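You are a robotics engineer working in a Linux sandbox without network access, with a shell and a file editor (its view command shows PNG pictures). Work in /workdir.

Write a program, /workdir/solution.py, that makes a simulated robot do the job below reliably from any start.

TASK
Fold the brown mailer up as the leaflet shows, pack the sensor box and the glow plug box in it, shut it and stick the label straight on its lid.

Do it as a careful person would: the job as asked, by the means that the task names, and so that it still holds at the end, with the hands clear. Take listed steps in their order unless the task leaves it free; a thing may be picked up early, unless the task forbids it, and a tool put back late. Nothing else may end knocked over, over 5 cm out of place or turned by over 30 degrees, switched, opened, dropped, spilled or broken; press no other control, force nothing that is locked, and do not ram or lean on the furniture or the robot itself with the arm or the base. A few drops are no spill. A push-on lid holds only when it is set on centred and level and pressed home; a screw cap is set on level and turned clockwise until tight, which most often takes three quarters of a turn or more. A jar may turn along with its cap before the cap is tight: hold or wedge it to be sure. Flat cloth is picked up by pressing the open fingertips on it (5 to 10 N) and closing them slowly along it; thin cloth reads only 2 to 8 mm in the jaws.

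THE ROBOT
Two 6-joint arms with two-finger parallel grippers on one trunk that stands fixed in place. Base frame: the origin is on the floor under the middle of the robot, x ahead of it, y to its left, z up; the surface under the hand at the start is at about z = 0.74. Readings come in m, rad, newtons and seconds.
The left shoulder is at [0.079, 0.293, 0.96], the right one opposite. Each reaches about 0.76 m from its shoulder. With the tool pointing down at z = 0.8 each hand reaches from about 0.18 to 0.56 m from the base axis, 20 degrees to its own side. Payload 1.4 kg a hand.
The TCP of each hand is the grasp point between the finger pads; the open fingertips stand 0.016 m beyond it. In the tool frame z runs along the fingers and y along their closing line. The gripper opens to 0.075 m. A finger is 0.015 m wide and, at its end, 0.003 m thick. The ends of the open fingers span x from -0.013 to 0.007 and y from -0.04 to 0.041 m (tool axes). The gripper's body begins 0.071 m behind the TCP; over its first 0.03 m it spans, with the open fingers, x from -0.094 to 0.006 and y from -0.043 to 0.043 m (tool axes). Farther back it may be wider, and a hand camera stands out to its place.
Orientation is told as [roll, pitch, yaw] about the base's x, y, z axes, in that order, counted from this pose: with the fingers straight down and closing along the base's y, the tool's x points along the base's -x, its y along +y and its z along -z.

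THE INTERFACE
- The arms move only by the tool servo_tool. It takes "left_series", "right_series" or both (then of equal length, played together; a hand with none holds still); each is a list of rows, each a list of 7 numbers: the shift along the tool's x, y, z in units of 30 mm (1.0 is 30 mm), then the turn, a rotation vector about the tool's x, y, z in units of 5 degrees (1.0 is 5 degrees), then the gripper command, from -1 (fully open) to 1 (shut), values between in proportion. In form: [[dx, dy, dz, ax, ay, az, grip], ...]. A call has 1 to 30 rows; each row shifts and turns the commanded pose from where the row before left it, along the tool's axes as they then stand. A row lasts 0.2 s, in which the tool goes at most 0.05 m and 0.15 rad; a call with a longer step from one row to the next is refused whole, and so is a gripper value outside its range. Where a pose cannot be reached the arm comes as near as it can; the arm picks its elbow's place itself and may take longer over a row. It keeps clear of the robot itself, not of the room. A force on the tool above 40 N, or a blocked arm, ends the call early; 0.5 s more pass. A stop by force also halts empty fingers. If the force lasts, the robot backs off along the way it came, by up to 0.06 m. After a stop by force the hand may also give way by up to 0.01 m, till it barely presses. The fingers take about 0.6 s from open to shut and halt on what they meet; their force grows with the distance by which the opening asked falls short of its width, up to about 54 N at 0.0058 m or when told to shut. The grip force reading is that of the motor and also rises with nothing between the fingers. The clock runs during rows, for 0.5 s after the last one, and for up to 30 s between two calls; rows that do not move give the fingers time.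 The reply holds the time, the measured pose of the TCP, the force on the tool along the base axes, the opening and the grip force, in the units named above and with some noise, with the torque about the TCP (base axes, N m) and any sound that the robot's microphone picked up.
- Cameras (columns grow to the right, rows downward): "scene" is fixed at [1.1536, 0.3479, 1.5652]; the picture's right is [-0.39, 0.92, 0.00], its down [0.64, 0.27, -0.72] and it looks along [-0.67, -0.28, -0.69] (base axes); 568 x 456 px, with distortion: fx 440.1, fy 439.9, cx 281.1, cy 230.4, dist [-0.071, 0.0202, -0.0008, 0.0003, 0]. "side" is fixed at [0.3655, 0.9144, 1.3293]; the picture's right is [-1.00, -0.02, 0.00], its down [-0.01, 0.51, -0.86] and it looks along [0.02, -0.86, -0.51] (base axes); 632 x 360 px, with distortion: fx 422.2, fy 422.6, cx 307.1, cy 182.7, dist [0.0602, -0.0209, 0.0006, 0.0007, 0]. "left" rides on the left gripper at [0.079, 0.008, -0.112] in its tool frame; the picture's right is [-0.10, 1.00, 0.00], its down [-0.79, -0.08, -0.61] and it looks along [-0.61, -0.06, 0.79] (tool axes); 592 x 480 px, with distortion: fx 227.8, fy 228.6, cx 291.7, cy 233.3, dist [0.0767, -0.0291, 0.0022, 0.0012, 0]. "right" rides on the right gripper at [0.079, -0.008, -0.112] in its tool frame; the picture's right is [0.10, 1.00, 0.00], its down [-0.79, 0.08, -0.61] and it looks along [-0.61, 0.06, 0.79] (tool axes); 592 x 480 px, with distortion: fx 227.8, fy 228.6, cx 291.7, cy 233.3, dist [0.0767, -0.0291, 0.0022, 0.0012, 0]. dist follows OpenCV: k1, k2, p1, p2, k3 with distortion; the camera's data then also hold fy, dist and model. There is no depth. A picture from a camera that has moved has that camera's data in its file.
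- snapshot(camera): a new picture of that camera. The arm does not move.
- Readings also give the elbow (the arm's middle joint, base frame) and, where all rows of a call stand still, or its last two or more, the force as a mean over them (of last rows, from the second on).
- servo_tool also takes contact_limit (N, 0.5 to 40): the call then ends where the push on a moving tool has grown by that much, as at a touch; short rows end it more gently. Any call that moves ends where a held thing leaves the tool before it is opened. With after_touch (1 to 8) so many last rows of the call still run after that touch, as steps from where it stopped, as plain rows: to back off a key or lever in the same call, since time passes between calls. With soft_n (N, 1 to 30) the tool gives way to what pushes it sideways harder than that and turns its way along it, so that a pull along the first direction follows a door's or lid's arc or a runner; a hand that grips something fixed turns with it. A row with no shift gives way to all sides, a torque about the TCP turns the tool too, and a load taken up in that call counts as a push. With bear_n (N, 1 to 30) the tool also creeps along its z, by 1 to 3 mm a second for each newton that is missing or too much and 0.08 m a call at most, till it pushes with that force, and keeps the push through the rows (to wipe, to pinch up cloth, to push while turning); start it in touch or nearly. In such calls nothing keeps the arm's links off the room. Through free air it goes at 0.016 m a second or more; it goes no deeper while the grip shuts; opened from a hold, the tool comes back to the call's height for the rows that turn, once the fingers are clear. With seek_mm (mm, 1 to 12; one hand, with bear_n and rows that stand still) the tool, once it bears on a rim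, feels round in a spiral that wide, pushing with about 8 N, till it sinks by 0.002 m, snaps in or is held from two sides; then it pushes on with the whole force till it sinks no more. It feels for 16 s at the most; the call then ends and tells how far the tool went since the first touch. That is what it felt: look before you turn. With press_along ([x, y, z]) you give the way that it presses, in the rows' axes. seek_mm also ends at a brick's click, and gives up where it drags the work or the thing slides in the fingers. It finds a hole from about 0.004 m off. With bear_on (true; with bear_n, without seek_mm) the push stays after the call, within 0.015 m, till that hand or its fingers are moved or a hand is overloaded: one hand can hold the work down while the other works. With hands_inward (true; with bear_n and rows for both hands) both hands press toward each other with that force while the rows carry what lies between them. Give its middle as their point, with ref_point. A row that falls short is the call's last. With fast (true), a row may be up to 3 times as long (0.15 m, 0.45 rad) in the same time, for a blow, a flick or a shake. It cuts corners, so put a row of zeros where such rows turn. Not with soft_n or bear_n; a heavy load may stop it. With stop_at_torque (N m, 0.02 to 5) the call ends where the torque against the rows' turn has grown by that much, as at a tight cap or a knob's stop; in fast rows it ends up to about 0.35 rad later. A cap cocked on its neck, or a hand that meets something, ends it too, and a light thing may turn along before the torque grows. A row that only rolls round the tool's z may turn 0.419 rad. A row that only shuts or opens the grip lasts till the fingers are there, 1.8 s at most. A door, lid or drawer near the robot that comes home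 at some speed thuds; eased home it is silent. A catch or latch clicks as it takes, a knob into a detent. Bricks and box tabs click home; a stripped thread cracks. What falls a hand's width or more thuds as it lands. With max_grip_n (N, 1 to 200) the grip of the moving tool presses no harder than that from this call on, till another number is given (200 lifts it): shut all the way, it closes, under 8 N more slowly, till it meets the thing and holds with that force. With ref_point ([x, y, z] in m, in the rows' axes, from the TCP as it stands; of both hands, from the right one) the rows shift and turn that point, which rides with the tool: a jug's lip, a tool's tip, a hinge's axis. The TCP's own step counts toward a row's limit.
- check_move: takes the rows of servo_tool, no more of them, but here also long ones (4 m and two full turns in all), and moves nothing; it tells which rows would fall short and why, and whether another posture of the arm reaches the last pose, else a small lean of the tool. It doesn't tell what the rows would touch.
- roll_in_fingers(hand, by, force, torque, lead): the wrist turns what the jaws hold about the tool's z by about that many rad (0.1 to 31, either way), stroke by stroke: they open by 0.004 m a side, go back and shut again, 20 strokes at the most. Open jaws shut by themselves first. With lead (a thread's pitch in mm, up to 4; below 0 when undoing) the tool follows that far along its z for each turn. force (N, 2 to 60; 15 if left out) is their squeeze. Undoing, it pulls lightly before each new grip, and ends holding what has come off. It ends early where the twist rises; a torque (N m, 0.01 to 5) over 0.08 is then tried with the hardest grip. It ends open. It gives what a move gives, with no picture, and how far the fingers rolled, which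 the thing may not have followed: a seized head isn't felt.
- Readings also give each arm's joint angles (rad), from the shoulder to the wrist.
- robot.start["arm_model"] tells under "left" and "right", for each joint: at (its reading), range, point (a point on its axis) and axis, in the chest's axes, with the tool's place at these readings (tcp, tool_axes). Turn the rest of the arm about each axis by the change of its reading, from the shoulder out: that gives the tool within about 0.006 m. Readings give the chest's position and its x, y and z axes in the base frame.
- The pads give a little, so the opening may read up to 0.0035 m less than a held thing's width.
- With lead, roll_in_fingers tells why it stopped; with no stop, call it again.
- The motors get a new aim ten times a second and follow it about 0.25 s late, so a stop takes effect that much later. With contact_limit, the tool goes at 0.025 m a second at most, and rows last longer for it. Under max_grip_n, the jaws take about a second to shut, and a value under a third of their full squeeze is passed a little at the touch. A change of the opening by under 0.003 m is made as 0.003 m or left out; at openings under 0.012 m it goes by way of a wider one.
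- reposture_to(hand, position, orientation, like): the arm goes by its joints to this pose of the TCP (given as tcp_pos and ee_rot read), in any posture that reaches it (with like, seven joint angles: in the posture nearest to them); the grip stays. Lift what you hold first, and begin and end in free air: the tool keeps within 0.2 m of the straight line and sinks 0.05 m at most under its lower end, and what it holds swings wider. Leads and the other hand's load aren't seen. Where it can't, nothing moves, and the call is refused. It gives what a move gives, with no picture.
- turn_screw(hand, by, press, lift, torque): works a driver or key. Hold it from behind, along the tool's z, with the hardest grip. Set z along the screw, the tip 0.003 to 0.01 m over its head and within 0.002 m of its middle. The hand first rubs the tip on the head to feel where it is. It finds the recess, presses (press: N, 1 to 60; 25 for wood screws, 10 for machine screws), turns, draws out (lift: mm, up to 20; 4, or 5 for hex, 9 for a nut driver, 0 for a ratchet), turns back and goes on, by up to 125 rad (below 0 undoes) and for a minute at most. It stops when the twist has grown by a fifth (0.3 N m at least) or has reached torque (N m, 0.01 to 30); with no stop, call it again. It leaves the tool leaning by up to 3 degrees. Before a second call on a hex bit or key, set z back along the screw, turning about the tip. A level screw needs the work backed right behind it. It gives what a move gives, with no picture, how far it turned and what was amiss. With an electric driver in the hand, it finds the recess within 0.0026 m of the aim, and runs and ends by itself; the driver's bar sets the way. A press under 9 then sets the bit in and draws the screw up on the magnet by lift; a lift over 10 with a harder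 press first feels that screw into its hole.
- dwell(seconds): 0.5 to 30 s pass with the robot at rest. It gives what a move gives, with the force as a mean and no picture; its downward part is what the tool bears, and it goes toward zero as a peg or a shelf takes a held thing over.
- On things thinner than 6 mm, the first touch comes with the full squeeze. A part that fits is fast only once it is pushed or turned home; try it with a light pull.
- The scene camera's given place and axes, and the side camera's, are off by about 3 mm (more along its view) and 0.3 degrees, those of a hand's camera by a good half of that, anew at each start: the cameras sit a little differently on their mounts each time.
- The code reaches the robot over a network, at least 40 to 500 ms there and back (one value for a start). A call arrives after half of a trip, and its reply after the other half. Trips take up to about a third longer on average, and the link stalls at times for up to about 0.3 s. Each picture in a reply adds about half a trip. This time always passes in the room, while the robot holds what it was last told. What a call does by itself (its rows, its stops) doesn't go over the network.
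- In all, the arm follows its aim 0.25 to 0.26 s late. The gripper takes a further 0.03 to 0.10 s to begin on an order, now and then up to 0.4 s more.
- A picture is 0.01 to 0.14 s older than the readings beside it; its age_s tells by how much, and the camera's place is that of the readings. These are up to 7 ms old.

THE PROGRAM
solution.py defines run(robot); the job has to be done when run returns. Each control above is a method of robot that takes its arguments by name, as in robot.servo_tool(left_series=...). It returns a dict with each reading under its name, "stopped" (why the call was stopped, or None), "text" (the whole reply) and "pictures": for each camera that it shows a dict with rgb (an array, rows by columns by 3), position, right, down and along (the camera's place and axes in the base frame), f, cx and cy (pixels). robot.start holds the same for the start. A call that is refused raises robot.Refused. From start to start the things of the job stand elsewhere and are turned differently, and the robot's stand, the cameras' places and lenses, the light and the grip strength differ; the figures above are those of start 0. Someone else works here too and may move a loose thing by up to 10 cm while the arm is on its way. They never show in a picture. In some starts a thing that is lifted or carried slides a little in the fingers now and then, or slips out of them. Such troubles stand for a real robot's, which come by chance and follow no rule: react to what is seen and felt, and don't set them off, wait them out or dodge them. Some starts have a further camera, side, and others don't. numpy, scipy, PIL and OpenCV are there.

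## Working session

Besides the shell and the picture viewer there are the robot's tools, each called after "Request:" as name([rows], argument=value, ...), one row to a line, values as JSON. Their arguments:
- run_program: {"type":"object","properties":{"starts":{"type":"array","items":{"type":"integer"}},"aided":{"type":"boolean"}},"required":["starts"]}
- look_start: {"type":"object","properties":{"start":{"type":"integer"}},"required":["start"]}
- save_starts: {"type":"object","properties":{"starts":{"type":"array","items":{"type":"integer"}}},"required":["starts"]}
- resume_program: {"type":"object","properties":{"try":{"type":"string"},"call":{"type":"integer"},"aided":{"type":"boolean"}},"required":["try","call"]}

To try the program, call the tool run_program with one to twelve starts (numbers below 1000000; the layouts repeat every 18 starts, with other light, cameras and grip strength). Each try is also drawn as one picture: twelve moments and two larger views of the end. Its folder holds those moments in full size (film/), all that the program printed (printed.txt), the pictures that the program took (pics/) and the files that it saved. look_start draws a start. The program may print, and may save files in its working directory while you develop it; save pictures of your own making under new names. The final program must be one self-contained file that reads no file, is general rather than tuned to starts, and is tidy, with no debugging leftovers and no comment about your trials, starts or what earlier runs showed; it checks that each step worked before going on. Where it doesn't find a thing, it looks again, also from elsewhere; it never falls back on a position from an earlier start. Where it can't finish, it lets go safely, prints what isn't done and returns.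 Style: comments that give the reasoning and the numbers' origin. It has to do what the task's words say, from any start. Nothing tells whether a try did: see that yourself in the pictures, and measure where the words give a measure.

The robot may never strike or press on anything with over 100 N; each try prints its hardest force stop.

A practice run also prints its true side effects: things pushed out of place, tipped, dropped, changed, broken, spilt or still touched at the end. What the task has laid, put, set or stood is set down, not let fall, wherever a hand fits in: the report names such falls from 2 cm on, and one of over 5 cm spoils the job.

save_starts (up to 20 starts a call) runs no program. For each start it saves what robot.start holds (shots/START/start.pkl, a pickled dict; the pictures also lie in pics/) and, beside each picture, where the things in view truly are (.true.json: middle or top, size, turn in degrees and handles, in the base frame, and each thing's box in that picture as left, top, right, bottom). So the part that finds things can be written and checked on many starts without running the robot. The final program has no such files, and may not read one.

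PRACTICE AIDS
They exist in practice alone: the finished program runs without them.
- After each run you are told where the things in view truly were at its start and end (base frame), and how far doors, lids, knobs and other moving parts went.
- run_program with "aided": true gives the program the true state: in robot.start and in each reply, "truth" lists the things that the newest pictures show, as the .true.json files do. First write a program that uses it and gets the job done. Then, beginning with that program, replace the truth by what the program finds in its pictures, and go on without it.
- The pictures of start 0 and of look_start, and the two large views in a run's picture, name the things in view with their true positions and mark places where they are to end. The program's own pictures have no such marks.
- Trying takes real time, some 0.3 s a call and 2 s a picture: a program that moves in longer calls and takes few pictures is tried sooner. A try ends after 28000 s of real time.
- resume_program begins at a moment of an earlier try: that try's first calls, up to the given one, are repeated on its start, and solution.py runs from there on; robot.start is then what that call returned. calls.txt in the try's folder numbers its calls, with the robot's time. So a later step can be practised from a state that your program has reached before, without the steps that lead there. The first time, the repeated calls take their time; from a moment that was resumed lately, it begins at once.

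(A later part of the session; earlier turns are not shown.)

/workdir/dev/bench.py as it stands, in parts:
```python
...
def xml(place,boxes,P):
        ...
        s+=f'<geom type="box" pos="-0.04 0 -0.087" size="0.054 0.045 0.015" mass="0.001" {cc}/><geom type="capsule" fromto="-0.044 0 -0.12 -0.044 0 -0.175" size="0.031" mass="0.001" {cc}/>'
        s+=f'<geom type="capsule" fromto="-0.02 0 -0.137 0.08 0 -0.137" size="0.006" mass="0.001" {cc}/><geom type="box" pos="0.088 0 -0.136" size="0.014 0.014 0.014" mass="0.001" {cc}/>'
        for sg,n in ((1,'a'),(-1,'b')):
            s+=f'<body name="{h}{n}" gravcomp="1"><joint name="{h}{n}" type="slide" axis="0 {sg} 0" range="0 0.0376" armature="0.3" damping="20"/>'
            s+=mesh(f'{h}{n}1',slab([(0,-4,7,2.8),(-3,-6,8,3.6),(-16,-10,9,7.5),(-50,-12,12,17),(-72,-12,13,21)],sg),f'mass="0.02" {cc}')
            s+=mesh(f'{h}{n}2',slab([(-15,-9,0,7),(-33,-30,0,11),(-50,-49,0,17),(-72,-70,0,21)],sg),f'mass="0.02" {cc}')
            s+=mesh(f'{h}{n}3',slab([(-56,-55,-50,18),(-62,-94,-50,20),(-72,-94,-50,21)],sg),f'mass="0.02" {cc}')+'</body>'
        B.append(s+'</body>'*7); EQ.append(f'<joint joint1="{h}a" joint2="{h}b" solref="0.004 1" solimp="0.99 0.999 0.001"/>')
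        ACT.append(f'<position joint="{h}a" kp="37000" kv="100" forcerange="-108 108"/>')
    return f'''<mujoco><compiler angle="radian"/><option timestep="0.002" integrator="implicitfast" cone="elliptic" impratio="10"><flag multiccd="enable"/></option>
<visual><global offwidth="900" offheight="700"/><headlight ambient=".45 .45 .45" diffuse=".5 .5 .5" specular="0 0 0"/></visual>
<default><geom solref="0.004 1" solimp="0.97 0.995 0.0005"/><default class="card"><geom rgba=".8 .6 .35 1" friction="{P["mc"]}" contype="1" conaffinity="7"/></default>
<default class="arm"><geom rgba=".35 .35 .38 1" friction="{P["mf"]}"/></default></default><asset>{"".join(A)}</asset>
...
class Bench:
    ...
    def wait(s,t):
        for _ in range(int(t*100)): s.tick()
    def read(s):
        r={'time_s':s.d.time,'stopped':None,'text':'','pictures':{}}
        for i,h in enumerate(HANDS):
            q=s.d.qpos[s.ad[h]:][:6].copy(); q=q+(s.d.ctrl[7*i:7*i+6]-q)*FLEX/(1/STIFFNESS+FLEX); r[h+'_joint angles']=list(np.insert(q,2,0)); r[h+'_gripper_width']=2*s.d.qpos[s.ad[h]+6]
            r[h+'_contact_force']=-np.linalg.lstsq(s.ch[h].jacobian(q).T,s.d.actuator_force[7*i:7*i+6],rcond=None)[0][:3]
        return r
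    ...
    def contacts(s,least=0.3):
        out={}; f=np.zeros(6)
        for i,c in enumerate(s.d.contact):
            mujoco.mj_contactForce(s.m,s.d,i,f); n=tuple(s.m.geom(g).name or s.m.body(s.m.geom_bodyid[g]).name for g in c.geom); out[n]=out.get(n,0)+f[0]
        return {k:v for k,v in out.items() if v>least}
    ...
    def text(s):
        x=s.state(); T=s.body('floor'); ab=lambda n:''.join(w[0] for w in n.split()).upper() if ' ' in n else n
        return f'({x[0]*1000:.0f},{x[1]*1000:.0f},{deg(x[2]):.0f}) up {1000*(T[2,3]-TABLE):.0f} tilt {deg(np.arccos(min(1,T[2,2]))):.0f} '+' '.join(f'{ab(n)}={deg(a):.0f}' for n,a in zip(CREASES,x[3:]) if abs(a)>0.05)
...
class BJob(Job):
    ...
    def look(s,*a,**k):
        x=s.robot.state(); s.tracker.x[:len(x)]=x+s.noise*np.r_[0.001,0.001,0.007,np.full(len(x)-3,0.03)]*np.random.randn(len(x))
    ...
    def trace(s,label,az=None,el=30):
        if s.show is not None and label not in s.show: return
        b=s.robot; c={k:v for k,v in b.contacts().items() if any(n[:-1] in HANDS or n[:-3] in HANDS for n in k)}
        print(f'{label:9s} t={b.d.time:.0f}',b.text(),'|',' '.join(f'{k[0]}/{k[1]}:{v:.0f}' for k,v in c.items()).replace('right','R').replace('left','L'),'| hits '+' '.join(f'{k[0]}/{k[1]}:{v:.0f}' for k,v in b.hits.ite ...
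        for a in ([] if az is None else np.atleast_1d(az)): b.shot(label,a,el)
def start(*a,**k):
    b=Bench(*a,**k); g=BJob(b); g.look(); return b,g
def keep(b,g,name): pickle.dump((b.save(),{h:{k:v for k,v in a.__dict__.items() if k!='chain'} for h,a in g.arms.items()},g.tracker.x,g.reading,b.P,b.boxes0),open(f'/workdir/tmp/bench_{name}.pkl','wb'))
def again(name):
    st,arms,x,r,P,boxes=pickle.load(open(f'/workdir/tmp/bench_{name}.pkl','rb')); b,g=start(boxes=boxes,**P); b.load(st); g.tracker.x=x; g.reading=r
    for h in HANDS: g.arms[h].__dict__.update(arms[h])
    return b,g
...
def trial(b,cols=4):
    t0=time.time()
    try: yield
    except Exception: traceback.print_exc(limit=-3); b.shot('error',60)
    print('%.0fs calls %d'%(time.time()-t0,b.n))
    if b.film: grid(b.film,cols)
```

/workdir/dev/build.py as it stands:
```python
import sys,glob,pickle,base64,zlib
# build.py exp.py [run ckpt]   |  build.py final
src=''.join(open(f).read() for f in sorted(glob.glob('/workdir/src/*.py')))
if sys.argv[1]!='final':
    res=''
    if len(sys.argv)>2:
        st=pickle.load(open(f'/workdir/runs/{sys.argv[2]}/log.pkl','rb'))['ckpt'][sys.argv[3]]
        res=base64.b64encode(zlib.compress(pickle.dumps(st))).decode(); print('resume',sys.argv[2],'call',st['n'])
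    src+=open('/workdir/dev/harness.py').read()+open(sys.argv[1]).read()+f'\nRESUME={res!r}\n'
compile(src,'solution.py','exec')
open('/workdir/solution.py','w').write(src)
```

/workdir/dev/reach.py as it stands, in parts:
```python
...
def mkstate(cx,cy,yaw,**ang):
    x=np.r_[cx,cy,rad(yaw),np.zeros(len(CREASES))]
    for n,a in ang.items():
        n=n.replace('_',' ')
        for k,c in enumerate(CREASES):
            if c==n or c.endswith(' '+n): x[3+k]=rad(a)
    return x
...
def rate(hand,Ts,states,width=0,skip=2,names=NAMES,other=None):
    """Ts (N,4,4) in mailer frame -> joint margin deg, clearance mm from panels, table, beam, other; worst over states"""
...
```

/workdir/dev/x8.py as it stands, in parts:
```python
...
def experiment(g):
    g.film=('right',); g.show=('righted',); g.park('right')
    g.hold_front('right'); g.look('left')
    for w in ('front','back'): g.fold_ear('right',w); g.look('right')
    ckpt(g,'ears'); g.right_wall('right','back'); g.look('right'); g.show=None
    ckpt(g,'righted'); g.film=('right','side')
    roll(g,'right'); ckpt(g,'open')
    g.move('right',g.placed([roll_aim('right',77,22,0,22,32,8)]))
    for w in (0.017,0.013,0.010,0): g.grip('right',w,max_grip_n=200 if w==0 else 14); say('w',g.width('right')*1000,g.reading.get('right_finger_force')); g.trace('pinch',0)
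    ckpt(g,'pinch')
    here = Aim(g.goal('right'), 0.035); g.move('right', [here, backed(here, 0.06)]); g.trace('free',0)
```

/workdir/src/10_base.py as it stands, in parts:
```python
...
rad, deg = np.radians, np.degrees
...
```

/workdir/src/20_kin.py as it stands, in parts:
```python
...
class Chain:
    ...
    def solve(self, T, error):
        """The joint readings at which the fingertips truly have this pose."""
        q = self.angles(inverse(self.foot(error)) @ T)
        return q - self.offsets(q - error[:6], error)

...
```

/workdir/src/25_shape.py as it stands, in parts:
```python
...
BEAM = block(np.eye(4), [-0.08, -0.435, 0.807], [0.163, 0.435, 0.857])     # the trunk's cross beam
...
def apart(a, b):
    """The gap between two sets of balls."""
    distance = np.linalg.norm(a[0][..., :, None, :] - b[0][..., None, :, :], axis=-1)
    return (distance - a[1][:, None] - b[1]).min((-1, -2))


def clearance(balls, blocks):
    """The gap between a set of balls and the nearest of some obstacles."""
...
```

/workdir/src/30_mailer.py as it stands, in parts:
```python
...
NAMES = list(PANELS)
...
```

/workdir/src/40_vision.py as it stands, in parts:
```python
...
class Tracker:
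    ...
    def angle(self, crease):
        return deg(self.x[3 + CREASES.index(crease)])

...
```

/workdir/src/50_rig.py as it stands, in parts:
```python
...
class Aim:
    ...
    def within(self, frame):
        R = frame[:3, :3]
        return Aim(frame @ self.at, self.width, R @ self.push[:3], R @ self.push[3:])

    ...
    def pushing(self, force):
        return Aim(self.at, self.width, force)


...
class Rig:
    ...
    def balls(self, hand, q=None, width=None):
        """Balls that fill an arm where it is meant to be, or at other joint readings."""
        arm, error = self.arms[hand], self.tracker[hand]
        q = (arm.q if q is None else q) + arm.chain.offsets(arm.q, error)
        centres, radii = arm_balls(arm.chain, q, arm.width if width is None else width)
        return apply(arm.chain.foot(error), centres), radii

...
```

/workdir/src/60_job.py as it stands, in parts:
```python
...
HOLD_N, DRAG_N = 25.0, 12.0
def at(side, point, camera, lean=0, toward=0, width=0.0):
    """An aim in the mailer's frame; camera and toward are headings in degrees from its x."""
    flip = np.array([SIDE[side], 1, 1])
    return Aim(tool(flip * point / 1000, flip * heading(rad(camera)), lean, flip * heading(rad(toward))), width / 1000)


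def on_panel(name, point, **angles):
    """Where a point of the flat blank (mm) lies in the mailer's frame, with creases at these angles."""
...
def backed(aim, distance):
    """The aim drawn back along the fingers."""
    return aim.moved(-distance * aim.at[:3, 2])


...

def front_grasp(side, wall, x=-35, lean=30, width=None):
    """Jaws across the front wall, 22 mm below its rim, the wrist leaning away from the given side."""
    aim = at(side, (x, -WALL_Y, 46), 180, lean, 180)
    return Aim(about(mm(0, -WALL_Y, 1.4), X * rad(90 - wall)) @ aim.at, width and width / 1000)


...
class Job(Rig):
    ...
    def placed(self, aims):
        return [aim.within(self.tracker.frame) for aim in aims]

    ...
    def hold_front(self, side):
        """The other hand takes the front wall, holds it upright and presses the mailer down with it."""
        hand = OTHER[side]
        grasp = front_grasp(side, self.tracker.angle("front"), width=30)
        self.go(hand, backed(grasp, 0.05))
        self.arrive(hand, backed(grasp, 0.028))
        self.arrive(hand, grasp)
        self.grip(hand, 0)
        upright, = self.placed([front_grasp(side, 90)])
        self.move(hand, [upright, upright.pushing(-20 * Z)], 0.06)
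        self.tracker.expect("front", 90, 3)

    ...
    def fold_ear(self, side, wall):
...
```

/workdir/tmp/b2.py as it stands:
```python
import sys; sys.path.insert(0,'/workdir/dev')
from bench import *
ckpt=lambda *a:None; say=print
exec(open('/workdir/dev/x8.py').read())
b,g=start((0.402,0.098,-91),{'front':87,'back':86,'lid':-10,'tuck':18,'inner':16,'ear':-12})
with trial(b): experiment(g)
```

```bash
cd /workdir && cat src/40_vision.py; cat dev/reach.py dev/show.py dev/lib.py
```

```text
# ------------------------------------------------------------------ pictures

class View:
    """One picture, its lens, and the camera's pose (read at first, then corrected)."""

    def __init__(self, camera, picture, joints):
        self.camera, self.joints = camera, joints
        self.rgb = np.asarray(picture["rgb"])
        self.height, self.width = self.rgb.shape[:2]
        self.focal = np.array([picture["f"], picture.get("fy", picture["f"])])
        self.centre = np.array([picture["cx"], picture["cy"]])
        self.dist = np.array(picture.get("dist", np.zeros(5)), float)
        axes = np.array([picture[k] for k in ("right", "down", "along")], float).T
        self.read = pose(picture["position"], Rotation.from_matrix(axes).as_matrix())
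        self.pose = self.read
        self.jitter = np.zeros(6)
        # Logarithms turn the light's strength and a camera's colour cast into plain offsets.
        logs = np.log(self.rgb.astype(np.float32) + 6)
        self.warmth = cv2.GaussianBlur(logs[..., 0] - logs[..., 2], (0, 0), 0.7)
        self.light = cv2.GaussianBlur(logs.mean(-1), (0, 0), 0.6)

    @property
    def eye(self):
        return self.pose[:3, 3]

    def project(self, P):
        """Pixels of base-frame points; those far outside the view land far outside the picture."""
        c = (np.asarray(P, float) - self.eye) @ self.pose[:3, :3]
        xy = c[..., :2] / np.maximum(c[..., 2:], 1e-3)
        x, y = xy[..., 0], xy[..., 1]
        r2 = x * x + y * y
        near = np.minimum(r2, 3.0)      # the distortion polynomial holds only inside the picture
        k1, k2, p1, p2, k3 = self.dist
        radial = 1 + near * (k1 + near * (k2 + near * k3))
        fade = near / np.maximum(r2, 1e-12)
        u = x * radial + fade * (2 * p1 * x * y + p2 * (r2 + 2 * x * x))
        v = y * radial + fade * (2 * p2 * x * y + p1 * (r2 + 2 * y * y))
        return np.clip(np.stack([u, v], -1) * self.focal + self.centre, -2e4, 2e4)

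    def rays(self, uv):
        """Base-frame directions through pixels."""
        K = np.array([[self.focal[0], 0, self.centre[0]], [0, self.focal[1], self.centre[1]], [0, 0, 1]])
        xy = cv2.undistortPoints(np.asarray(uv, float).reshape(-1, 1, 2), K, self.dist)[:, 0]
        return unit(np.c_[xy, np.ones(len(xy))] @ self.pose[:3, :3].T)

    def on_level(self, uv, z):
        """Where the rays through pixels meet the level z."""
        d = self.rays(uv)
        return self.eye + d * ((z - self.eye[2]) / np.minimum(d[:, 2], -1e-6))[:, None]

    def holds(self, uv, border=3):
        return ((uv[..., 0] > border) & (uv[..., 0] < self.width - 1 - border)
                & (uv[..., 1] > border) & (uv[..., 1] < self.height - 1 - border))

    @staticmethod
    def sample(image, uv, order=1):
        return map_coordinates(image, [uv[..., 1], uv[..., 0]], order=order, mode="nearest")

    def fill(self, mask, P, value=1):
        cv2.fillPoly(mask, [np.round(self.project(P) * 8).astype(np.int32)], value, shift=3)


def hidden_by_panels(poses, eye, P, owner):
    """Which of the points P lie behind a panel other than their own."""
    hidden = np.zeros(len(P), bool)
    for k, name in enumerate(NAMES):
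        back = inverse(poses[name])
        e, p = apply(back, eye), apply(back, P)
        rise = p[:, 2] - e[2]
        t = (CARD / 2 - e[2]) / np.where(np.abs(rise) < 1e-9, 1e-9, rise)
        ahead = (owner != k) & (t > 0) & ((1 - t) * np.linalg.norm(p - e, axis=1) > 0.004)
        hit = (e + t[:, None] * (p - e))[:, :2]
        a = PANELS[name][3]
        b = np.roll(a, -1, 0)
        spans = (a[:, 1] > hit[:, 1:]) != (b[:, 1] > hit[:, 1:])
        cross = a[:, 0] + (hit[:, 1:] - a[:, 1]) * (b[:, 0] - a[:, 0]) / np.where(b[:, 1] == a[:, 1], 1, b[:, 1] - a[:, 1])
        hidden |= ahead & ((spans & (hit[:, :1] < cross)).sum(1) % 2 == 1)
    return hidden


def mailer_mask(view, poses):
    mask = np.zeros((view.height, view.width), np.uint8)
    for name in NAMES:
        for z in (0, CARD):
            view.fill(mask, apply(poses[name], np.c_[OUTLINES[name], np.full(len(OUTLINES[name]), z)]))
    return cv2.morphologyEx(mask, cv2.MORPH_CLOSE, np.ones((3, 3), np.uint8))


def silhouette(view, poses):
    """Points of the model that lie on its outline in this picture, with their outward pixel directions."""
    frames = np.array([poses[name] for name in NAMES])[RIM_OWNER]
    P = np.einsum("nij,nj->ni", frames[:, :3, :3], RIM_PLACE) + frames[:, :3, 3]
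    N = np.einsum("nij,nj->ni", frames[:, :3, :3], RIM_NORMAL)
    up = frames[:, :3, 2]
    uv = view.project(P)
    along = view.project(P + 1e-4 * np.cross(up, N)) - uv
    n = unit(np.c_[along[:, 1], -along[:, 0]])
    n *= np.sign(((view.project(P + 1e-4 * N) - uv) * n).sum(1))[:, None]
    # Of the card's two faces, the one that stands farther out draws the outline.
    P = P + up * (CARD / 2) * np.sign(((view.project(P + 1e-4 * up) - uv) * n).sum(1))[:, None]
    uv = view.project(P)
    mask = mailer_mask(view, poses)
    free = view.holds(uv, 5)
    for d in (2.0, 4.0):
        free &= view.sample(mask, uv + d * n, 0) == 0
    return P[free], n[free], RIM_OWNER[free]


def find_edges(view, P, n, reach, blocked):
    """Pixel offsets along n to where brown card ends, and which of them were found."""
    steps = np.arange(-reach - 3, reach + 3.01, 0.5)
    line = view.project(P)[:, None] + steps[None, :, None] * n[:, None]
    warmth, light = view.sample(view.warmth, line), view.sample(view.light, line)
    usable = view.holds(line, 1) & (view.sample(blocked, line, 0) == 0)
    # Card is about 0.45 warmer than the table; the dark gripper and the shadowed floor give no edge.
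    drop = (warmth[:, :-6] - warmth[:, 6:]) * usable[:, :-6] * usable[:, 6:]
    drop *= (light[:, 6:] > np.log(55)) & (light[:, :-6] > np.log(28))
    steps = steps[3:-3]
    best = np.clip(np.argmax(drop * (1 - 0.35 * np.abs(steps) / reach), 1), 3, len(steps) - 4)
    rows, window = np.arange(len(P))[:, None], best[:, None] + np.arange(-3, 4)
    peak = drop[rows[:, 0], best]
    weight = np.maximum(drop[rows, window] - 0.5 * peak[:, None], 1e-6)
    seen = usable[:, len(usable[0]) // 2] if len(P) else np.zeros(0, bool)
    return (weight * steps[window]).sum(1) / weight.sum(1), peak > 0.17, seen


ANCESTRY = np.zeros((len(NAMES), len(CREASES)), bool)
for _k, _name in enumerate(NAMES):
    while _name != "floor":
        ANCESTRY[_k, CREASES.index(_name)] = True
        _name = PANELS[_name][0]


def twist_pose(T, twist):
    """T shifted by twist[:3] and turned in place by twist[3:]."""
    return pose(T[:3, 3] + twist[:3], turn(twist[3:]) @ T[:3, :3])


class Tracker:
    """One Kalman filter for the mailer, both arms' errors and the fixed cameras' errors.

    The mailer's outline is known, so each picture of it both finds the mailer and
    calibrates the camera that took it, and with a hand camera the arm.
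    """

    def __init__(self, chains):
        self.chains = chains
        spreads = {"mailer": np.r_[0.1, 0.1, 1.0, np.full(len(CREASES), 1e-3)]}
        spreads.update({hand: ARM_SPREAD for hand in HANDS})
        spreads.update({camera: np.r_[[0.004] * 3, [rad(0.3)] * 3] for camera in ("scene", "side")})
        ends = np.cumsum([len(s) for s in spreads.values()])
        self.part = {key: slice(end - len(s), end) for (key, s), end in zip(spreads.items(), ends)}
        self.x = np.zeros(ends[-1])
        self.cov = np.diag(np.concatenate(list(spreads.values())) ** 2)

    def __getitem__(self, key):
        return self.x[self.part[key]]

    @property
    def frame(self):
        return pose([self.x[0], self.x[1], TABLE], turn(Z * self.x[2]))

    def angle(self, crease):
        return deg(self.x[3 + CREASES.index(crease)])

    def doubt(self, crease):
        i = 3 + CREASES.index(crease)
        return deg(np.sqrt(self.cov[i, i]))

    def _forget(self, i, value, spread):
        self.x[i] = value
        self.cov[i, :] = self.cov[:, i] = 0
        self.cov[i, i] = spread ** 2

    def expect(self, crease, angle, spread):
        """Start afresh on a crease that has been worked on (degrees)."""
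        self._forget(3 + CREASES.index(crease), rad(angle), rad(spread))

    def expect_place(self, place, spread, turn_spread):
        for i, s in enumerate((spread, spread, turn_spread)):
            self._forget(i, place[i], s)

    def loosen(self, spread, turn_spread):
        """The mailer may have slid by about this much."""
        self.cov[:3, :3] += np.diag([spread, spread, turn_spread]) ** 2

    def camera_pose(self, view, error=None):
        error = self[view.camera] if error is None else error
        if view.camera not in HANDS:
            return twist_pose(view.read, error)
        chain, q = self.chains[view.camera], view.joints[view.camera]
        seat = inverse(chain.tip(q)) @ view.read
        return chain.tip(q, error) @ twist_pose(seat, np.r_[error[19:22], error[16:19]])

    def place(self, view):
        view.pose = twist_pose(self.camera_pose(view), view.jitter)

    def _camera_slope(self, view):
        """How the camera's pose changes with each of its error terms."""
        error = self[view.camera]
        T = self.camera_pose(view)
        moved = [self.camera_pose(view, error + 1e-5 * e) for e in np.eye(len(error))]
        return np.array([np.r_[M[:3, 3] - T[:3, 3], turn_of(M[:3, :3] @ T[:3, :3].T)] for M in moved]).T / 1e-5

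    def robot_mask(self, view):
        """Pixels that the arms may cover, drawn as rows of discs along their links."""
        mask = np.zeros((view.height, view.width), np.uint8)
        for hand in HANDS:
            if hand == view.camera:
                continue
            chain, q = self.chains[hand], view.joints[hand]
            points, T = chain.links(q)[1], chain.tip(q, self[hand])
            wrist, palm = apply(T, [-0.044, 0, -0.17]), apply(T, [-0.044, 0, -0.10])
            rods = [(points[0], points[2], 0.055), (points[2], points[3], 0.055), (points[3], points[4], 0.05),
                    (points[4], wrist, 0.045), (wrist, palm, 0.045)]
            for a, b, radius in rods:
                P = np.linspace(a, b, 12)
                depth = (P - view.eye) @ view.pose[:3, 2]
                for uv, d in zip(view.project(P), depth):
                    if d > 0.05 and view.holds(uv, -150):
                        cv2.circle(mask, tuple(uv.astype(int)), int(view.focal[0] * radius / d), 1, -1)
        return mask

    def _slopes(self, view, poses, P, n, owner):
        """Change of each point's pixel along n with the mailer's state and with the camera's pose."""
        uv = view.project(P)
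        g = np.stack([((view.project(P + 1e-5 * e) - uv) * n).sum(1) for e in (X, Y, Z)], 1) / 1e-5
        moment = np.cross(P, g)
        columns = [g[:, 0], g[:, 1], (moment - np.cross(poses["floor"][:3, 3], g))[:, 2]]
        for i, name in enumerate(CREASES):
            point, axis = apply(poses[name], PANELS[name][1]), poses[name][:3, :3] @ PANELS[name][2]
            columns.append((moment - np.cross(point, g)) @ axis * ANCESTRY[owner, i])
        return np.array(columns).T, -np.c_[g, moment - np.cross(view.eye, g)]

    def update(self, views, reaches=(12, 8, 5, 3, 3)):
        """Fit everything to the outline in these pictures, searching that many pixels round by round.

        Returns the share of the expected outline that was found in place.
        """
        prior, information = self.x.copy(), np.linalg.inv(self.cov)
        slope = [self._camera_slope(view) for view in views]
        blocked = []
        for view in views:
            self.place(view)
            blocked.append(self.robot_mask(view))
        # Play in the joints leaves each hand picture about 0.6 mm and 0.1 degrees off the arm's model.
        play = {True: np.r_[[0.0006] * 3, [rad(0.1)] * 3], False: np.r_[[0.0002] * 3, [rad(0.02)] * 3]}
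        size, count = len(self.x), len(views)
        for reach in reaches:
            poses, found = panel_poses(self["mailer"]), []
            for view, mask in zip(views, blocked):
                self.place(view)
                P, n, owner = silhouette(view, poses)
                offset, good, seen = find_edges(view, P, n, reach, mask)
                by_mailer, by_camera = self._slopes(view, poses, P, n, owner)
                J = np.zeros((len(P), size + 6 * count))
                J[:, self.part["mailer"]] = by_mailer
                J[:, self.part[view.camera]] = by_camera @ slope[len(found)]
                J[:, size + 6 * len(found):][:, :6] = by_camera
                found.append((J, offset, good, seen, owner))
            J, offset, good, seen, owner = (np.concatenate(part) for part in zip(*found))
            known = np.diag(np.r_[np.zeros(size), np.concatenate([play[v.camera in HANDS] for v in views]) ** -2.0])
            known[:size, :size] = information
            away = np.r_[self.x - prior, np.concatenate([view.jitter for view in views])]
            step, rest = np.zeros(len(away)), offset
            for _ in range(4):
                # Neighbouring points share their errors, so each counts as 1.2 px, not its true 0.3 px.
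                weight = good / (1 + (rest / max(0.7, reach / 4)) ** 2) / max(1.2, reach / 3) ** 2
                normal = (J.T * weight) @ J + known
                step = np.linalg.solve(normal, (J.T * weight) @ offset - known @ away)
                rest = offset - J @ step
            self.x += step[:size]
            for view, jitter in zip(views, step[size:].reshape(-1, 6)):
                view.jitter = view.jitter + jitter
        self.cov = np.linalg.inv(normal)[:size, :size]
        for view in views:
            self.place(view)
        return (good & (np.abs(rest) < 1.5)).sum() / max(1, (good | seen).sum())


def find_blank(views, tracker):
    """Rough x, y and yaw of the flat blank: its outline is slid and turned over a map of brown."""
    cell, cells = 0.005, 260
    origin = np.array([-0.15, -0.65])
    grid = np.stack(np.meshgrid(*[origin[i] + cell * np.arange(cells) for i in (0, 1)]), -1)
    level = np.dstack([grid, np.full(grid.shape[:2], TABLE + CARD)])
    votes = np.zeros(grid.shape[:2], np.float32)
    for view in views:
        tracker.place(view)
        uv = view.project(level)
        light, warmth = view.sample(view.light, uv), view.sample(view.warmth, uv)
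        usable = view.holds(uv) & (view.sample(tracker.robot_mask(view), uv, 0) == 0)
        table = usable & (light > np.percentile(light[usable], 75))
        extra = warmth - np.median(warmth[table])
        votes += usable * (light > np.median(light[table]) - 1.1) * np.clip((extra - 0.22) / 0.1, -1, 1)
    best, half = (-np.inf,), 62
    for yaw in rad(np.arange(-180, 180, 3)):
        shape = np.zeros((2 * half + 1,) * 2, np.uint8)
        for name in NAMES:
            corners = PANELS[name][3] @ turn(Z * yaw)[:2, :2].T / cell + half
            cv2.fillPoly(shape, [np.round(corners * 8).astype(np.int32)], 1, shift=3)
        pattern = 2.0 * shape - cv2.dilate(shape, np.ones((9, 9), np.uint8))
        score = cv2.matchTemplate(votes, pattern.astype(np.float32), cv2.TM_CCORR)
        row, column = np.unravel_index(np.argmax(score), score.shape)
        best = max(best, (score[row, column] / shape.sum(), *(origin + cell * (np.array([column, row]) + half)), yaw))
    return np.array(best[1:]), best[0]
import sys; sys.path.insert(0,'/workdir/dev')
from bench import *
CH={h:Chain(MODEL[h],np.array(CHEST)) for h in HANDS}
def frames(P):
    P=np.array(P,float); T=np.zeros((len(P),4,4)); c,s=np.cos(rad(P[:,2])),np.sin(rad(P[:,2]))
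    T[:,0,0]=T[:,1,1]=c; T[:,0,1]=-s; T[:,1,0]=s; T[:,2,2]=T[:,3,3]=1; T[:,:2,3]=P[:,:2]; T[:,2,3]=TABLE; return T
def judge(hand,aim,P):
    q=CH[hand].angles(frames(P)@aim.at); m=CH[hand].margin(q); qq=np.nan_to_num(q)
    slack=np.minimum(qq-CH[hand].range[:,0],CH[hand].range[:,1]-qq); m=np.where(m==-1,-1,np.minimum(m,(3.1-qq[:,2]-0.0)*9))
    return m,slack.argmin(1)+1,clearance(arm_balls(CH[hand],qq,aim.width or 0),[BEAM])
def table(needs,P):
    print(' '*14+' '.join('%3.0f,%3.0f,%4.0f'%(p[0]*100,p[1]*100,p[2]) for p in P))
    for name,hand,aim in needs:
        m,j,c=judge(hand,aim,P); print('%-13s '%name+' '.join('   far      ' if a==-1 else ('%4.0f J%d '%(deg(a),b))+('B%3.0f'%(d*1000) if d<0.03 else '    ') for a,b,d in zip(m,j,c)))
def region(needs,yaws,xs=np.arange(0.46,0.27,-0.03),ys=np.arange(0.18,-0.13,-0.03)):
    rows=['']*len(xs)
    for yaw in yaws:
        P=[(x,y,yaw) for x in xs for y in ys]; sc=np.full(len(P),9.)
        for name,hand,aim in needs:
            m,j,c=judge(hand,aim,P); sc=np.minimum(sc,np.minimum(deg(m)/2,c*1000/4))
        for i,r in enumerate(sc.reshape(len(xs),-1)): rows[i]+=''.join('.' if v<0 else str(int(v)) for v in r)+'  '
    print('     '+''.join('%-13d'%y for y in yaws)); print('\n'.join('%.2f '%x+r for x,r in zip(xs,rows)))
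def mkstate(cx,cy,yaw,**ang):
    x=np.r_[cx,cy,rad(yaw),np.zeros(len(CREASES))]
    for n,a in ang.items():
        n=n.replace('_',' ')
        for k,c in enumerate(CREASES):
            if c==n or c.endswith(' '+n): x[3+k]=rad(a)
    return x
def off_panel(C,name,T):
    p=apply(inverse(T),C); o=PANELS[name][3]; e=np.roll(o,-1,0)-o; w=p[...,None,:2]-o
    t=np.clip((w*e).sum(-1)/(e*e).sum(-1),0,1); d=np.linalg.norm(w-t[...,None]*e,axis=-1).min(-1); cr=e[:,0]*w[...,1]-e[:,1]*w[...,0]
    ins=(np.abs(p[...,0])<0.09)&(p[...,1]<-0.054)&(p[...,1]>-0.1203) if name=='front' else (cr>=-2e-5).all(-1)|(cr<=2e-5).all(-1)
    return np.hypot(np.where(ins,0,d),np.maximum(np.abs(p[...,2]-CARD/2)-CARD/2,0))
def rate(hand,Ts,states,width=0,skip=2,names=NAMES,other=None):
    """Ts (N,4,4) in mailer frame -> joint margin deg, clearance mm from panels, table, beam, other; worst over states"""
    out=np.full((len(Ts),5),999.)
    for i,st in enumerate(states):
        P=panel_poses(st); q=CH[hand].angles(P['floor']@Ts); m=CH[hand].margin(q); out[:,0]=np.minimum(out[:,0],deg(m)); ok=out[:,0]>0
        if not ok.any(): break
        C,r=arm_balls(CH[hand],q[ok],width); keep=np.ones(len(r),bool); keep[:skip]=False; keep[9:9+skip]=False; Ck,rk=C[:,keep],r[keep]
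        new=np.c_[np.min([(off_panel(Ck,n,P[n])-rk).min(1) for n in names],0),(Ck[...,2]-rk-TABLE).min(1),clearance((C,r),[BEAM]),
                  np.ones(len(C)) if other is None else apart((C,r),arm_balls(CH[OTHER[hand]],CH[OTHER[hand]].angles(P['floor']@other.at),other.width or 0))]*1000
        out[ok,1:]=np.minimum(out[ok,1:],new)
    return out
def search(hand,side,points,states,cams=range(-180,180,15),leans=range(0,70,8),tos=range(-180,180,15),top=5,need=(15,8,5,20,35),**k):
    G=[(p,c,l,t) for p in points for l in leans for t in (tos if l else [0]) for c in cams]
    Ts=np.array([at(side,g[0],*g[1:]).at for g in G]); R=rate(hand,Ts,states,**k); sc=np.where(R[:,0]>0,(R/np.array(need)).min(1),-9)
    for i in np.argsort(-sc)[:top]: print('  %.2f'%sc[i],G[i],R[i].round().astype(int))
import sys; sys.path.insert(0,'/workdir/dev')
from lib import *
# show.py run cols size [first last] [cams]   -> crops about the mailer for fixed cameras
D=load(sys.argv[1]); cols=int(sys.argv[2]); size=int(sys.argv[3]); lo=int(sys.argv[4]) if len(sys.argv)>4 else 0; hi=int(sys.argv[5]) if len(sys.argv)>5 else 1e9
cams=sys.argv[6].split(',') if len(sys.argv)>6 else None; span=float(sys.argv[7]) if len(sys.argv)>7 else 0.2
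ims=[]
for e in D['snaps']:
    if not lo<=e['n']<=hi or (cams and cams!=['all'] and e['kw']['camera'] not in cams): continue
    v,tr=getview(D,e); im=v.rgb[:,:,::-1]
    if v.camera not in HANDS:
        c=np.r_[tr.x[:2],0.79]; uv=v.project(c); r=span*v.focal[0]/np.linalg.norm(c-v.eye); s=size/(2*r)
        im=cv2.warpAffine(im,np.array([[s,0,size/2-s*uv[0]],[0,s,size*0.4-s*uv[1]]]),(size,int(size*0.8)),flags=cv2.INTER_CUBIC)
    else: im=cv2.resize(im[::-1,::-1],(size,int(size*0.8)),interpolation=cv2.INTER_AREA)
    im=im.copy(); cv2.putText(im,f"{e['n']} {v.camera} {e['tag']}",(3,14),0,0.5,(0,0,255),2); ims.append(im)
print(len(ims)); grid(ims,cols)
import glob, pickle, sys, json, os
sys.path.insert(0,'/workdir/tmp')
for _f in sorted(glob.glob('/workdir/src/*.py')): exec(compile(open(_f).read(),_f,'exec'))
np.set_printoptions(precision=2,suppress=True,linewidth=200)
def draw(view,state,sc=1):
    im=cv2.resize(view.rgb[:,:,::-1],None,fx=sc,fy=sc,interpolation=cv2.INTER_CUBIC); poses=panel_poses(state)
    frames = np.array([poses[name] for name in NAMES])[RIM_OWNER]
    P = np.einsum("nij,nj->ni", frames[:, :3, :3], RIM_PLACE) + frames[:, :3, 3]
    hid=hidden_by_panels(poses,view.eye,P,RIM_OWNER)
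    for uv in view.project(P[~hid]): cv2.circle(im,tuple((((uv+0.5)*sc-0.5)*8).astype(int)),4,(255,0,0),-1,cv2.LINE_AA,3)
    return im
def grid(ims,cols,out='/workdir/tmp/a.png'):
    H=max(i.shape[0] for i in ims);W=max(i.shape[1] for i in ims)
    ims=[cv2.copyMakeBorder(np.ascontiguousarray(i),0,H-i.shape[0],0,W-i.shape[1],0) for i in ims]
    while len(ims)%cols: ims.append(np.zeros_like(ims[0]))
    cv2.imwrite(out,np.vstack([np.hstack(ims[i:i+cols]) for i in range(0,len(ims),cols)]))
def load(run):
    D=pickle.load(open(f'/workdir/runs/{run}/log.pkl','rb'))
    D['chains']={h:Chain(D['model'][h],np.array(D['chest'])) for h in HANDS}
    D['snaps']=[e for e in D['log'] if 'pic' in e]
    return D
def getview(D,e):
    p=dict(e['pic']); p['rgb']=cv2.imdecode(np.frombuffer(p['rgb'],np.uint8),1)
    v=View(e['kw']['camera'],p,e['q']); tr=Tracker(D['chains']); tr.x=e['x'].copy(); tr.cov=e['cov'].copy(); tr.place(v); v.widths=e['w']
    return v,tr
```

```bash
cd /workdir && sed -i 's/traceback.print_exc(limit=-3)/traceback.print_exc(limit=-6)/' dev/bench.py && python3 tmp/b2.py 2>&1 | tail -30
```

```text
Traceback (most recent call last):
  File "/workdir/tmp/b2.py", line 6, in <module>
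    with trial(b): experiment(g)
                   ~~~~~~~~~~^^^
  File "<string>", line 12, in experiment
  File "/workdir/src/60_job.py", line 313, in right_wall
    self.go(side, backed(grasp, 0.045))
    ~~~~~~~^^^^^^^^^^^^^^^^^^^^^^^^^^^^
  File "/workdir/src/60_job.py", line 89, in go
    self.reach(hand, aim.within(self.tracker.frame))
    ~~~~~~~~~~^^^^^^^^^^^^^^^^^^^^^^^^^^^^^^^^^^^^^^
  File "/workdir/src/60_job.py", line 94, in reach
    self.travel(hand, aim, self.obstacles())
    ~~~~~~~~~~~^^^^^^^^^^^^^^^^^^^^^^^^^^^^^
  File "/workdir/src/50_rig.py", line 250, in travel
    raise Blocked(f"the {hand} hand finds no free way")
lib.Blocked: the right hand finds no free way
11s calls 43
```

```bash
cd /workdir && cat > tmp/s3.py <<'EOF'
import sys; sys.path.insert(0,'/workdir/dev')
from reach import *
st=[mkstate(0.402,y,-91,front=88,back=85,lid=-10,tuck=18,inner=16,right_front_ear=85,right_back_ear=85) for y in (0.098,)]
for x,lean in ((-35,30),(-50,30),(-50,40),(-60,45)):
    h=front_grasp('right',90,x,lean,0)
    print('holder',x,lean,rate('left',h.at[None],st,names=[n for n in NAMES if n!='front']).round())
    point = on_panel("right back ear", (122, 96, 1.4), ear=90, back=85)
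    for cam,l,t in ((-90,30,-90),(-90,30,-60),(-90,35,-45)):
        g=at('right', point, cam, l, t, 30)
        print('   ',cam,l,t,rate('right',np.array([g.at,backed(g,0.045).at]),st,0.03,names=[n for n in NAMES if 'ear' not in n],other=h).round().tolist())
EOF
python3 tmp/s3.py
```

```text
holder -35 30 [[ 49.  28.  63. 138. 999.]]
    -90 30 -90 [[63.0, 2.0, 63.0, 102.0, 38.0], [57.0, 30.0, 102.0, 88.0, 27.0]]
    -90 30 -60 [[72.0, -9.0, 59.0, 108.0, 56.0], [68.0, 28.0, 98.0, 98.0, 62.0]]
    -90 35 -45 [[65.0, -9.0, 55.0, 110.0, 70.0], [60.0, 24.0, 92.0, 99.0, 83.0]]
holder -50 30 [[ 48.  14.  63. 139. 999.]]
    -90 30 -90 [[63.0, 2.0, 63.0, 102.0, 50.0], [57.0, 30.0, 102.0, 88.0, 42.0]]
    -90 30 -60 [[72.0, -9.0, 59.0, 108.0, 70.0], [68.0, 28.0, 98.0, 98.0, 76.0]]
    -90 35 -45 [[65.0, -9.0, 55.0, 110.0, 84.0], [60.0, 24.0, 92.0, 99.0, 98.0]]
holder -50 40 [[ 44.   9.  60. 139. 999.]]
    -90 30 -90 [[63.0, 2.0, 63.0, 102.0, 68.0], [57.0, 30.0, 102.0, 88.0, 59.0]]
    -90 30 -60 [[72.0, -9.0, 59.0, 108.0, 88.0], [68.0, 28.0, 98.0, 98.0, 93.0]]
    -90 35 -45 [[65.0, -9.0, 55.0, 110.0, 102.0], [60.0, 24.0, 92.0, 99.0, 115.0]]
holder -60 45 [[ 38.  -3.  58. 139. 999.]]
    -90 30 -90 [[63.0, 2.0, 63.0, 102.0, 86.0], [57.0, 30.0, 102.0, 88.0, 78.0]]
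    -90 30 -60 [[72.0, -9.0, 59.0, 108.0, 106.0], [68.0, 28.0, 98.0, 98.0, 112.0]]
    -90 35 -45 [[65.0, -9.0, 55.0, 110.0, 120.0], [60.0, 24.0, 92.0, 99.0, 134.0]]
```

```bash
cd /workdir && cat > tmp/b2.py <<'EOF'
import sys; sys.path.insert(0,'/workdir/dev')
from bench import *
ckpt=lambda g,n:keep(b,g,n); say=print
exec(open('/workdir/dev/x8.py').read())
b,g=start((0.402,0.098,-91),{'front':87,'back':86,'lid':-10,'tuck':18,'inner':16,'ear':-12})
with trial(b): experiment(g)
print(b.text(), apart(g.balls('left'),g.balls('right')), clearance(g.balls('right'),[BEAM]), deg(g.arms['right'].q), deg(g.arms['left'].q))
EOF
python3 tmp/b2.py 2>&1 | tail -3
```

```text
lib.Blocked: the right hand finds no free way
13s calls 43
(376,123,-91) up -0 tilt 0 front=94 back=85 lid=-11 tuck=18 LFE=-12 LBE=-12 LI=16 RFE=78 RI=16 0.142196146741011 0.10551691030757594 [ 20.11  37.63 125.11 -23.33  53.39  50.27] [ 21.31  19.81 126.25  22.61  62.04 -66.86]
```

View /workdir/tmp/a.png

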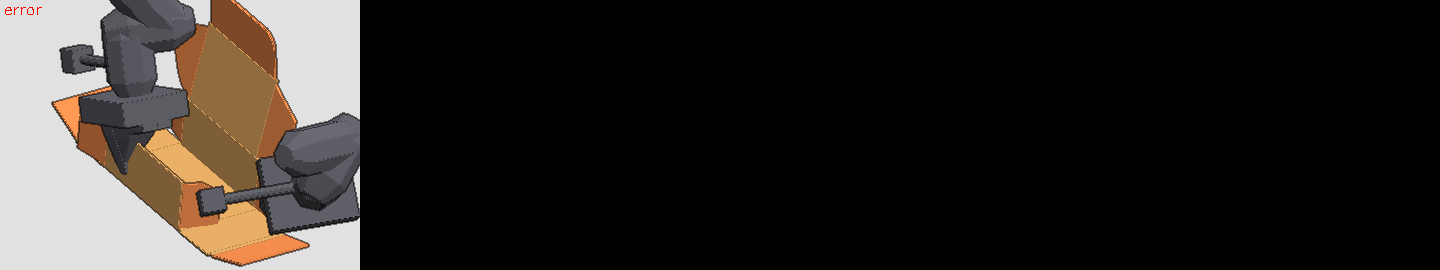

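```bash
cd /workdir && cat > tmp/b2.py <<'EOF'
import sys; sys.path.insert(0,'/workdir/dev')
from bench import *
b,g=start((0.402,0.098,-91),{'front':87,'back':86,'lid':-10,'tuck':18,'inner':16,'ear':-12})
with trial(b):
    g.hold_front('right'); g.trace('held',100); g.look()
    for w in ('front','back'): g.fold_ear('right',w); g.look()
EOF
python3 tmp/b2.py 2>&1 | tail -30
```

```text
held      t=9 (403,98,-91) up -0 tilt 0 front=90 back=85 lid=-10 tuck=18 LFE=-12 LBE=-12 LI=16 RFE=-12 RBE=-12 RI=16 | front/La:55 front/Lb:54 
at ear    t=13 (406,98,-91) up -0 tilt 0 front=89 back=85 lid=-10 tuck=18 LFE=-12 LBE=-12 LI=16 RFE=-12 RBE=-12 RI=16 | front/La:45 front/Lb:54 
ear       t=17 (408,98,-91) up -0 tilt 0 front=89 back=85 lid=-10 tuck=18 LFE=-12 LBE=-12 LI=16 RFE=40 RBE=-12 RI=16 | front/La:58 front/Lb:56 R_front_ear/Rb:1 
ear       t=21 (408,99,-91) up -0 tilt 0 front=89 back=85 lid=-10 tuck=18 LFE=-12 LBE=-12 LI=16 RFE=97 RBE=-12 RI=16 | front/La:55 front/Lb:53 R_front_ear/Rb:2 
ear       t=25 (404,102,-92) up -0 tilt 0 front=90 back=85 lid=-10 tuck=18 LFE=-12 LBE=-12 LI=16 RFE=142 RBE=-12 RI=16 | front/La:55 front/Lb:54 R_front_ear/Ra:1 R_front_ear/Rb:2 
free      t=35 (395,113,-90) up -0 tilt 0 front=92 back=85 lid=-11 tuck=18 LFE=-12 LBE=-12 LI=16 RFE=78 RBE=-12 RI=16 | front/La:55 front/Lb:53 
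at ear    t=41 (398,113,-91) up -0 tilt 0 front=91 back=85 lid=-11 tuck=18 LFE=-12 LBE=-12 LI=16 RFE=78 RBE=-11 RI=16 | front/La:55 front/Lb:53 
ear       t=47 (401,113,-92) up -0 tilt 0 front=90 back=92 lid=-10 tuck=18 LFE=-12 LBE=-12 LI=16 RFE=78 RBE=53 RI=16 | front/La:55 front/Lb:53 R_back_ear/Rb:1 
ear       t=51 (403,116,-90) up -0 tilt 0 front=90 back=85 lid=-11 tuck=18 LFE=-12 LBE=-12 LI=16 RFE=86 RBE=31 RI=16 | front/La:55 front/Lb:53 R_front_ear/Ra:0 
ear       t=55 (398,118,-91) up 0 tilt 0 front=90 back=84 lid=-11 tuck=18 LFE=-12 LBE=-12 LI=16 RFE=104 RBE=24 RI=16 | front/La:49 front/Lb:77 
free      t=65 (381,119,-91) up 0 tilt 0 front=94 back=85 lid=-11 tuck=18 LFE=-12 LBE=-12 LI=16 RFE=78 RBE=19 RI=15 | front/La:25 front/Lb:41 
11s calls 41
```

```bash
cd /workdir && cat > tmp/b3.py <<'EOF'
import sys; sys.path.insert(0,'/workdir/dev')
from bench import *
b,g=start((0.402,0.098,-91),{'front':87,'back':86,'lid':-10,'tuck':18,'inner':16,'ear':-12})
g.hold_front('right')
for i in range(4):
    b.wait(0.01 if i<3 else 8); print({k:round(v,1) for k,v in b.contacts().items()}, b.text()[:20], np.abs(b.d.qvel).max())
EOF
python3 tmp/b3.py 2>&1 | tail -30
```

```text
{('table', 'floor'): np.float64(11.6), ('table', 'left_outer'): np.float64(5.2), ('table', 'right_outer'): np.float64(2.1), ('front', 'lefta'): np.float64(54.3), ('front', 'leftb'): np.float64(53.6)} (403,98,-91) up -0 t 0.09976963842911174
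{('table', 'floor'): np.float64(11.6), ('table', 'left_outer'): np.float64(5.2), ('table', 'right_outer'): np.float64(2.0), ('front', 'lefta'): np.float64(54.2), ('front', 'leftb'): np.float64(53.4)} (403,98,-91) up -0 t 0.08429960326611133
{('table', 'floor'): np.float64(12.2), ('table', 'left_outer'): np.float64(5.5), ('table', 'right_outer'): np.float64(2.1), ('front', 'lefta'): np.float64(58.8), ('front', 'leftb'): np.float64(55.9)} (403,98,-91) up -0 t 0.10691239449050668
{('table', 'floor'): np.float64(13.3), ('table', 'left_outer'): np.float64(6.1), ('table', 'right_outer'): np.float64(2.2), ('front', 'lefta'): np.float64(44.9), ('front', 'leftb'): np.float64(53.4)} (409,99,-92) up -0 t 0.8107820009563735
```

```bash
cd /workdir && sed -i 's/kp="37000" kv="100"/kp="18000" kv="200"/; s/<geom solref="0.004 1" solimp="0.97 0.995 0.0005"\/>/<geom solref="0.008 1" solimp="0.95 0.99 0.0005"\/>/' dev/bench.py && python3 tmp/b3.py | cut -c150-400; cat > tmp/b2.py <<'EOF'
import sys; sys.path.insert(0,'/workdir/dev')
from bench import *
ckpt=lambda g,n:keep(b,g,n); say=print
exec(open('/workdir/dev/x8.py').read())
b,g=start((0.402,0.098,-91),{'front':87,'back':86,'lid':-10,'tuck':18,'inner':16,'ear':-12})
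with trial(b): experiment(g)
EOF
python3 tmp/b2.py 2>&1 | tail -18 | cut -c1-260
```

```text
oat64(36.7), ('front', 'leftb'): np.float64(35.7)} (403,97,-91) up -0 t 0.011735630242387272
oat64(34.9), ('front', 'leftb'): np.float64(35.0)} (403,97,-91) up -0 t 0.021862449737042267
oat64(36.7), ('front', 'leftb'): np.float64(35.7)} (403,97,-91) up -0 t 0.007746134897494733
at64(36.5), ('front', 'leftb'): np.float64(35.5)} (403,98,-91) up -0 t 0.0055318487244331305
Traceback (most recent call last):
  File "/workdir/tmp/b2.py", line 6, in <module>
    with trial(b): experiment(g)
                   ~~~~~~~~~~^^^
  File "<string>", line 12, in experiment
  File "/workdir/src/60_job.py", line 313, in right_wall
    self.go(side, backed(grasp, 0.045))
    ~~~~~~~^^^^^^^^^^^^^^^^^^^^^^^^^^^^
  File "/workdir/src/60_job.py", line 89, in go
    self.reach(hand, aim.within(self.tracker.frame))
    ~~~~~~~~~~^^^^^^^^^^^^^^^^^^^^^^^^^^^^^^^^^^^^^^
  File "/workdir/src/60_job.py", line 94, in reach
    self.travel(hand, aim, self.obstacles())
    ~~~~~~~~~~~^^^^^^^^^^^^^^^^^^^^^^^^^^^^^
  File "/workdir/src/50_rig.py", line 250, in travel
    raise Blocked(f"the {hand} hand finds no free way")
lib.Blocked: the right hand finds no free way
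17s calls 44
```

```bash
cd /workdir && cat > tmp/b3.py <<'EOF'
import sys; sys.path.insert(0,'/workdir/dev')
from bench import *
b,g=again('ears'); print(b.text())
point = on_panel("right back ear", (122, 96, 1.4), ear=90, back=g.tracker.angle('back'))
grasp = at('right', point, -90, 30, -90, 30); a=backed(grasp,0.045).within(g.tracker.frame)
q=g.chains['right'].solve(a.at,g.tracker['right']); print(deg(q),deg(g.arms['right'].q),deg(g.arms['left'].q))
for t in np.linspace(0,1,6):
    B=g.balls('right',g.arms['right'].q*(1-t)+t*q,0.03); L=g.balls('left'); d=np.linalg.norm(B[0][:,None]-L[0][None],axis=-1)-B[1][:,None]-L[1]
    print(t,d.min(),np.unravel_index(d.argmin(),d.shape),len(B[1]),clearance(B,[BEAM]))
EOF
python3 tmp/b3.py
```

```text
(374,128,-90) up 1 tilt 1 front=95 back=85 lid=-10 tuck=18 LFE=-12 LBE=-12 LI=16 RFE=75 RBE=60 RI=16
[ 52.06  35.4   91.81  33.31 113.28  48.19] [ 20.84  35.89 128.9  -25.61  53.66  50.66] [ 21.31  19.81 126.25  22.61  62.04 -66.86]
0.0 0.1326153972985466 (np.int64(1), np.int64(35)) 60 0.09042136667270143
0.2 0.10709562733626976 (np.int64(33), np.int64(35)) 60 0.09708276359968818
0.4 0.07475210248546872 (np.int64(33), np.int64(35)) 60 0.09577850137485612
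0.6000000000000001 0.043581412961428805 (np.int64(33), np.int64(35)) 60 0.08770204468846167
0.8 0.01577365008256556 (np.int64(33), np.int64(35)) 60 0.07548454955512744
1.0 -0.00014389275674280867 (np.int64(33), np.int64(34)) 60 0.06426817379752665
```

```bash
cd /workdir && cat > tmp/b3.py <<'EOF'
import sys; sys.path.insert(0,'/workdir/dev')
from bench import *
b,g=start((0.402,0.098,-91),{'front':87,'back':86,'lid':-10,'tuck':18,'inner':16,'ear':-12})
with trial(b):
    g.hold_front('right'); g.trace('held',100); g.look()
    for w in ('front','back'): g.fold_ear('right',w); g.look(); print({k:round(float(v),1) for k,v in b.contacts().items()})
EOF
python3 tmp/b3.py 2>&1 | tail -30 | sed 's/lid=.*RFE/RFE/' | cut -c1-200
```

```text
held      t=9 (403,97,-91) up -0 tilt 0 front=90 back=85 RFE=-12 RBE=-12 RI=16 | front/La:35 front/Lb:35 
at ear    t=13 (403,98,-91) up -0 tilt 0 front=90 back=85 RFE=-12 RBE=-12 RI=16 | front/La:37 front/Lb:36 
ear       t=17 (403,99,-91) up -0 tilt 0 front=90 back=85 RFE=44 RBE=-12 RI=16 | front/La:35 front/Lb:34 R_front_ear/Ra:1 
ear       t=21 (403,100,-91) up -0 tilt 0 front=90 back=85 RFE=93 RBE=-12 RI=16 | front/La:36 front/Lb:34 R_front_ear/Ra:2 
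ear       t=25 (398,101,-92) up -0 tilt 0 front=91 back=85 RFE=135 RBE=-13 RI=16 | front/La:36 front/Lb:36 R_front_ear/Ra:3 
free      t=35 (381,112,-91) up -0 tilt 0 front=95 back=85 RFE=86 RBE=-12 RI=16 | front/La:35 front/Lb:36 
{('table', 'floor'): 7.2, ('table', 'left_outer'): 3.3, ('table', 'right_outer'): 1.2, ('floor', 'right_front_ear'): 1.0, ('front', 'lefta'): 35.5, ('front', 'leftb'): 36.2, ('right_outer', 'right_fro
at ear    t=41 (381,112,-91) up -0 tilt 0 front=94 back=85 RFE=85 RBE=-12 RI=16 | front/La:36 front/Lb:36 
ear       t=47 (380,113,-91) up -0 tilt 0 front=95 back=91 RFE=82 RBE=47 RI=16 | front/La:36 front/Lb:36 R_back_ear/Ra:1 
ear       t=51 (377,116,-91) up -0 tilt 0 front=95 back=93 RFE=78 RBE=94 RI=16 | front/La:35 front/Lb:37 R_back_ear/Ra:2 
ear       t=57 (378,132,-90) up -0 tilt 0 front=95 back=83 RFE=85 RBE=117 RI=16 | front/La:35 front/Lb:38 R_front_ear/Ra:4 R_back_ear/Ra:3 
free      t=67 (377,133,-90) up -0 tilt 0 front=95 back=85 RFE=84 RBE=65 RI=16 | front/La:35 front/Lb:37 
{('table', 'floor'): 5.1, ('table', 'left_outer'): 2.8, ('table', 'right_outer'): 0.3, ('front', 'lefta'): 35.3, ('front', 'leftb'): 36.9, ('right_outer', 'right_front_ear'): 5.5}
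18s calls 43
```

```bash
cd /workdir && python3 - <<'EOF'
s=open('src/60_job.py').read()
s=s.replace("def front_grasp(side, wall, x=-35, lean=30, width=None):","def front_grasp(side, wall, x=-44, lean=32, width=None):")
s=s.replace("upright.pushing(-20 * Z)","upright.pushing(-HOLD_N * Z)")
s=s.replace("upright, = self.placed([front_grasp(side, 90)])","upright, = self.placed([front_grasp(side, 89)])")
open('src/60_job.py','w').write(s)
s=open('dev/x8.py').read()
s=s.replace("g.film=('right',); g.show=('righted',)","g.film=('right',); g.show=('righted',)")
open('dev/x8.py','w').write(s)
EOF
python3 dev/build.py dev/x8.py 034_start1 inner
```

```text
resume 034_start1 call 201
```

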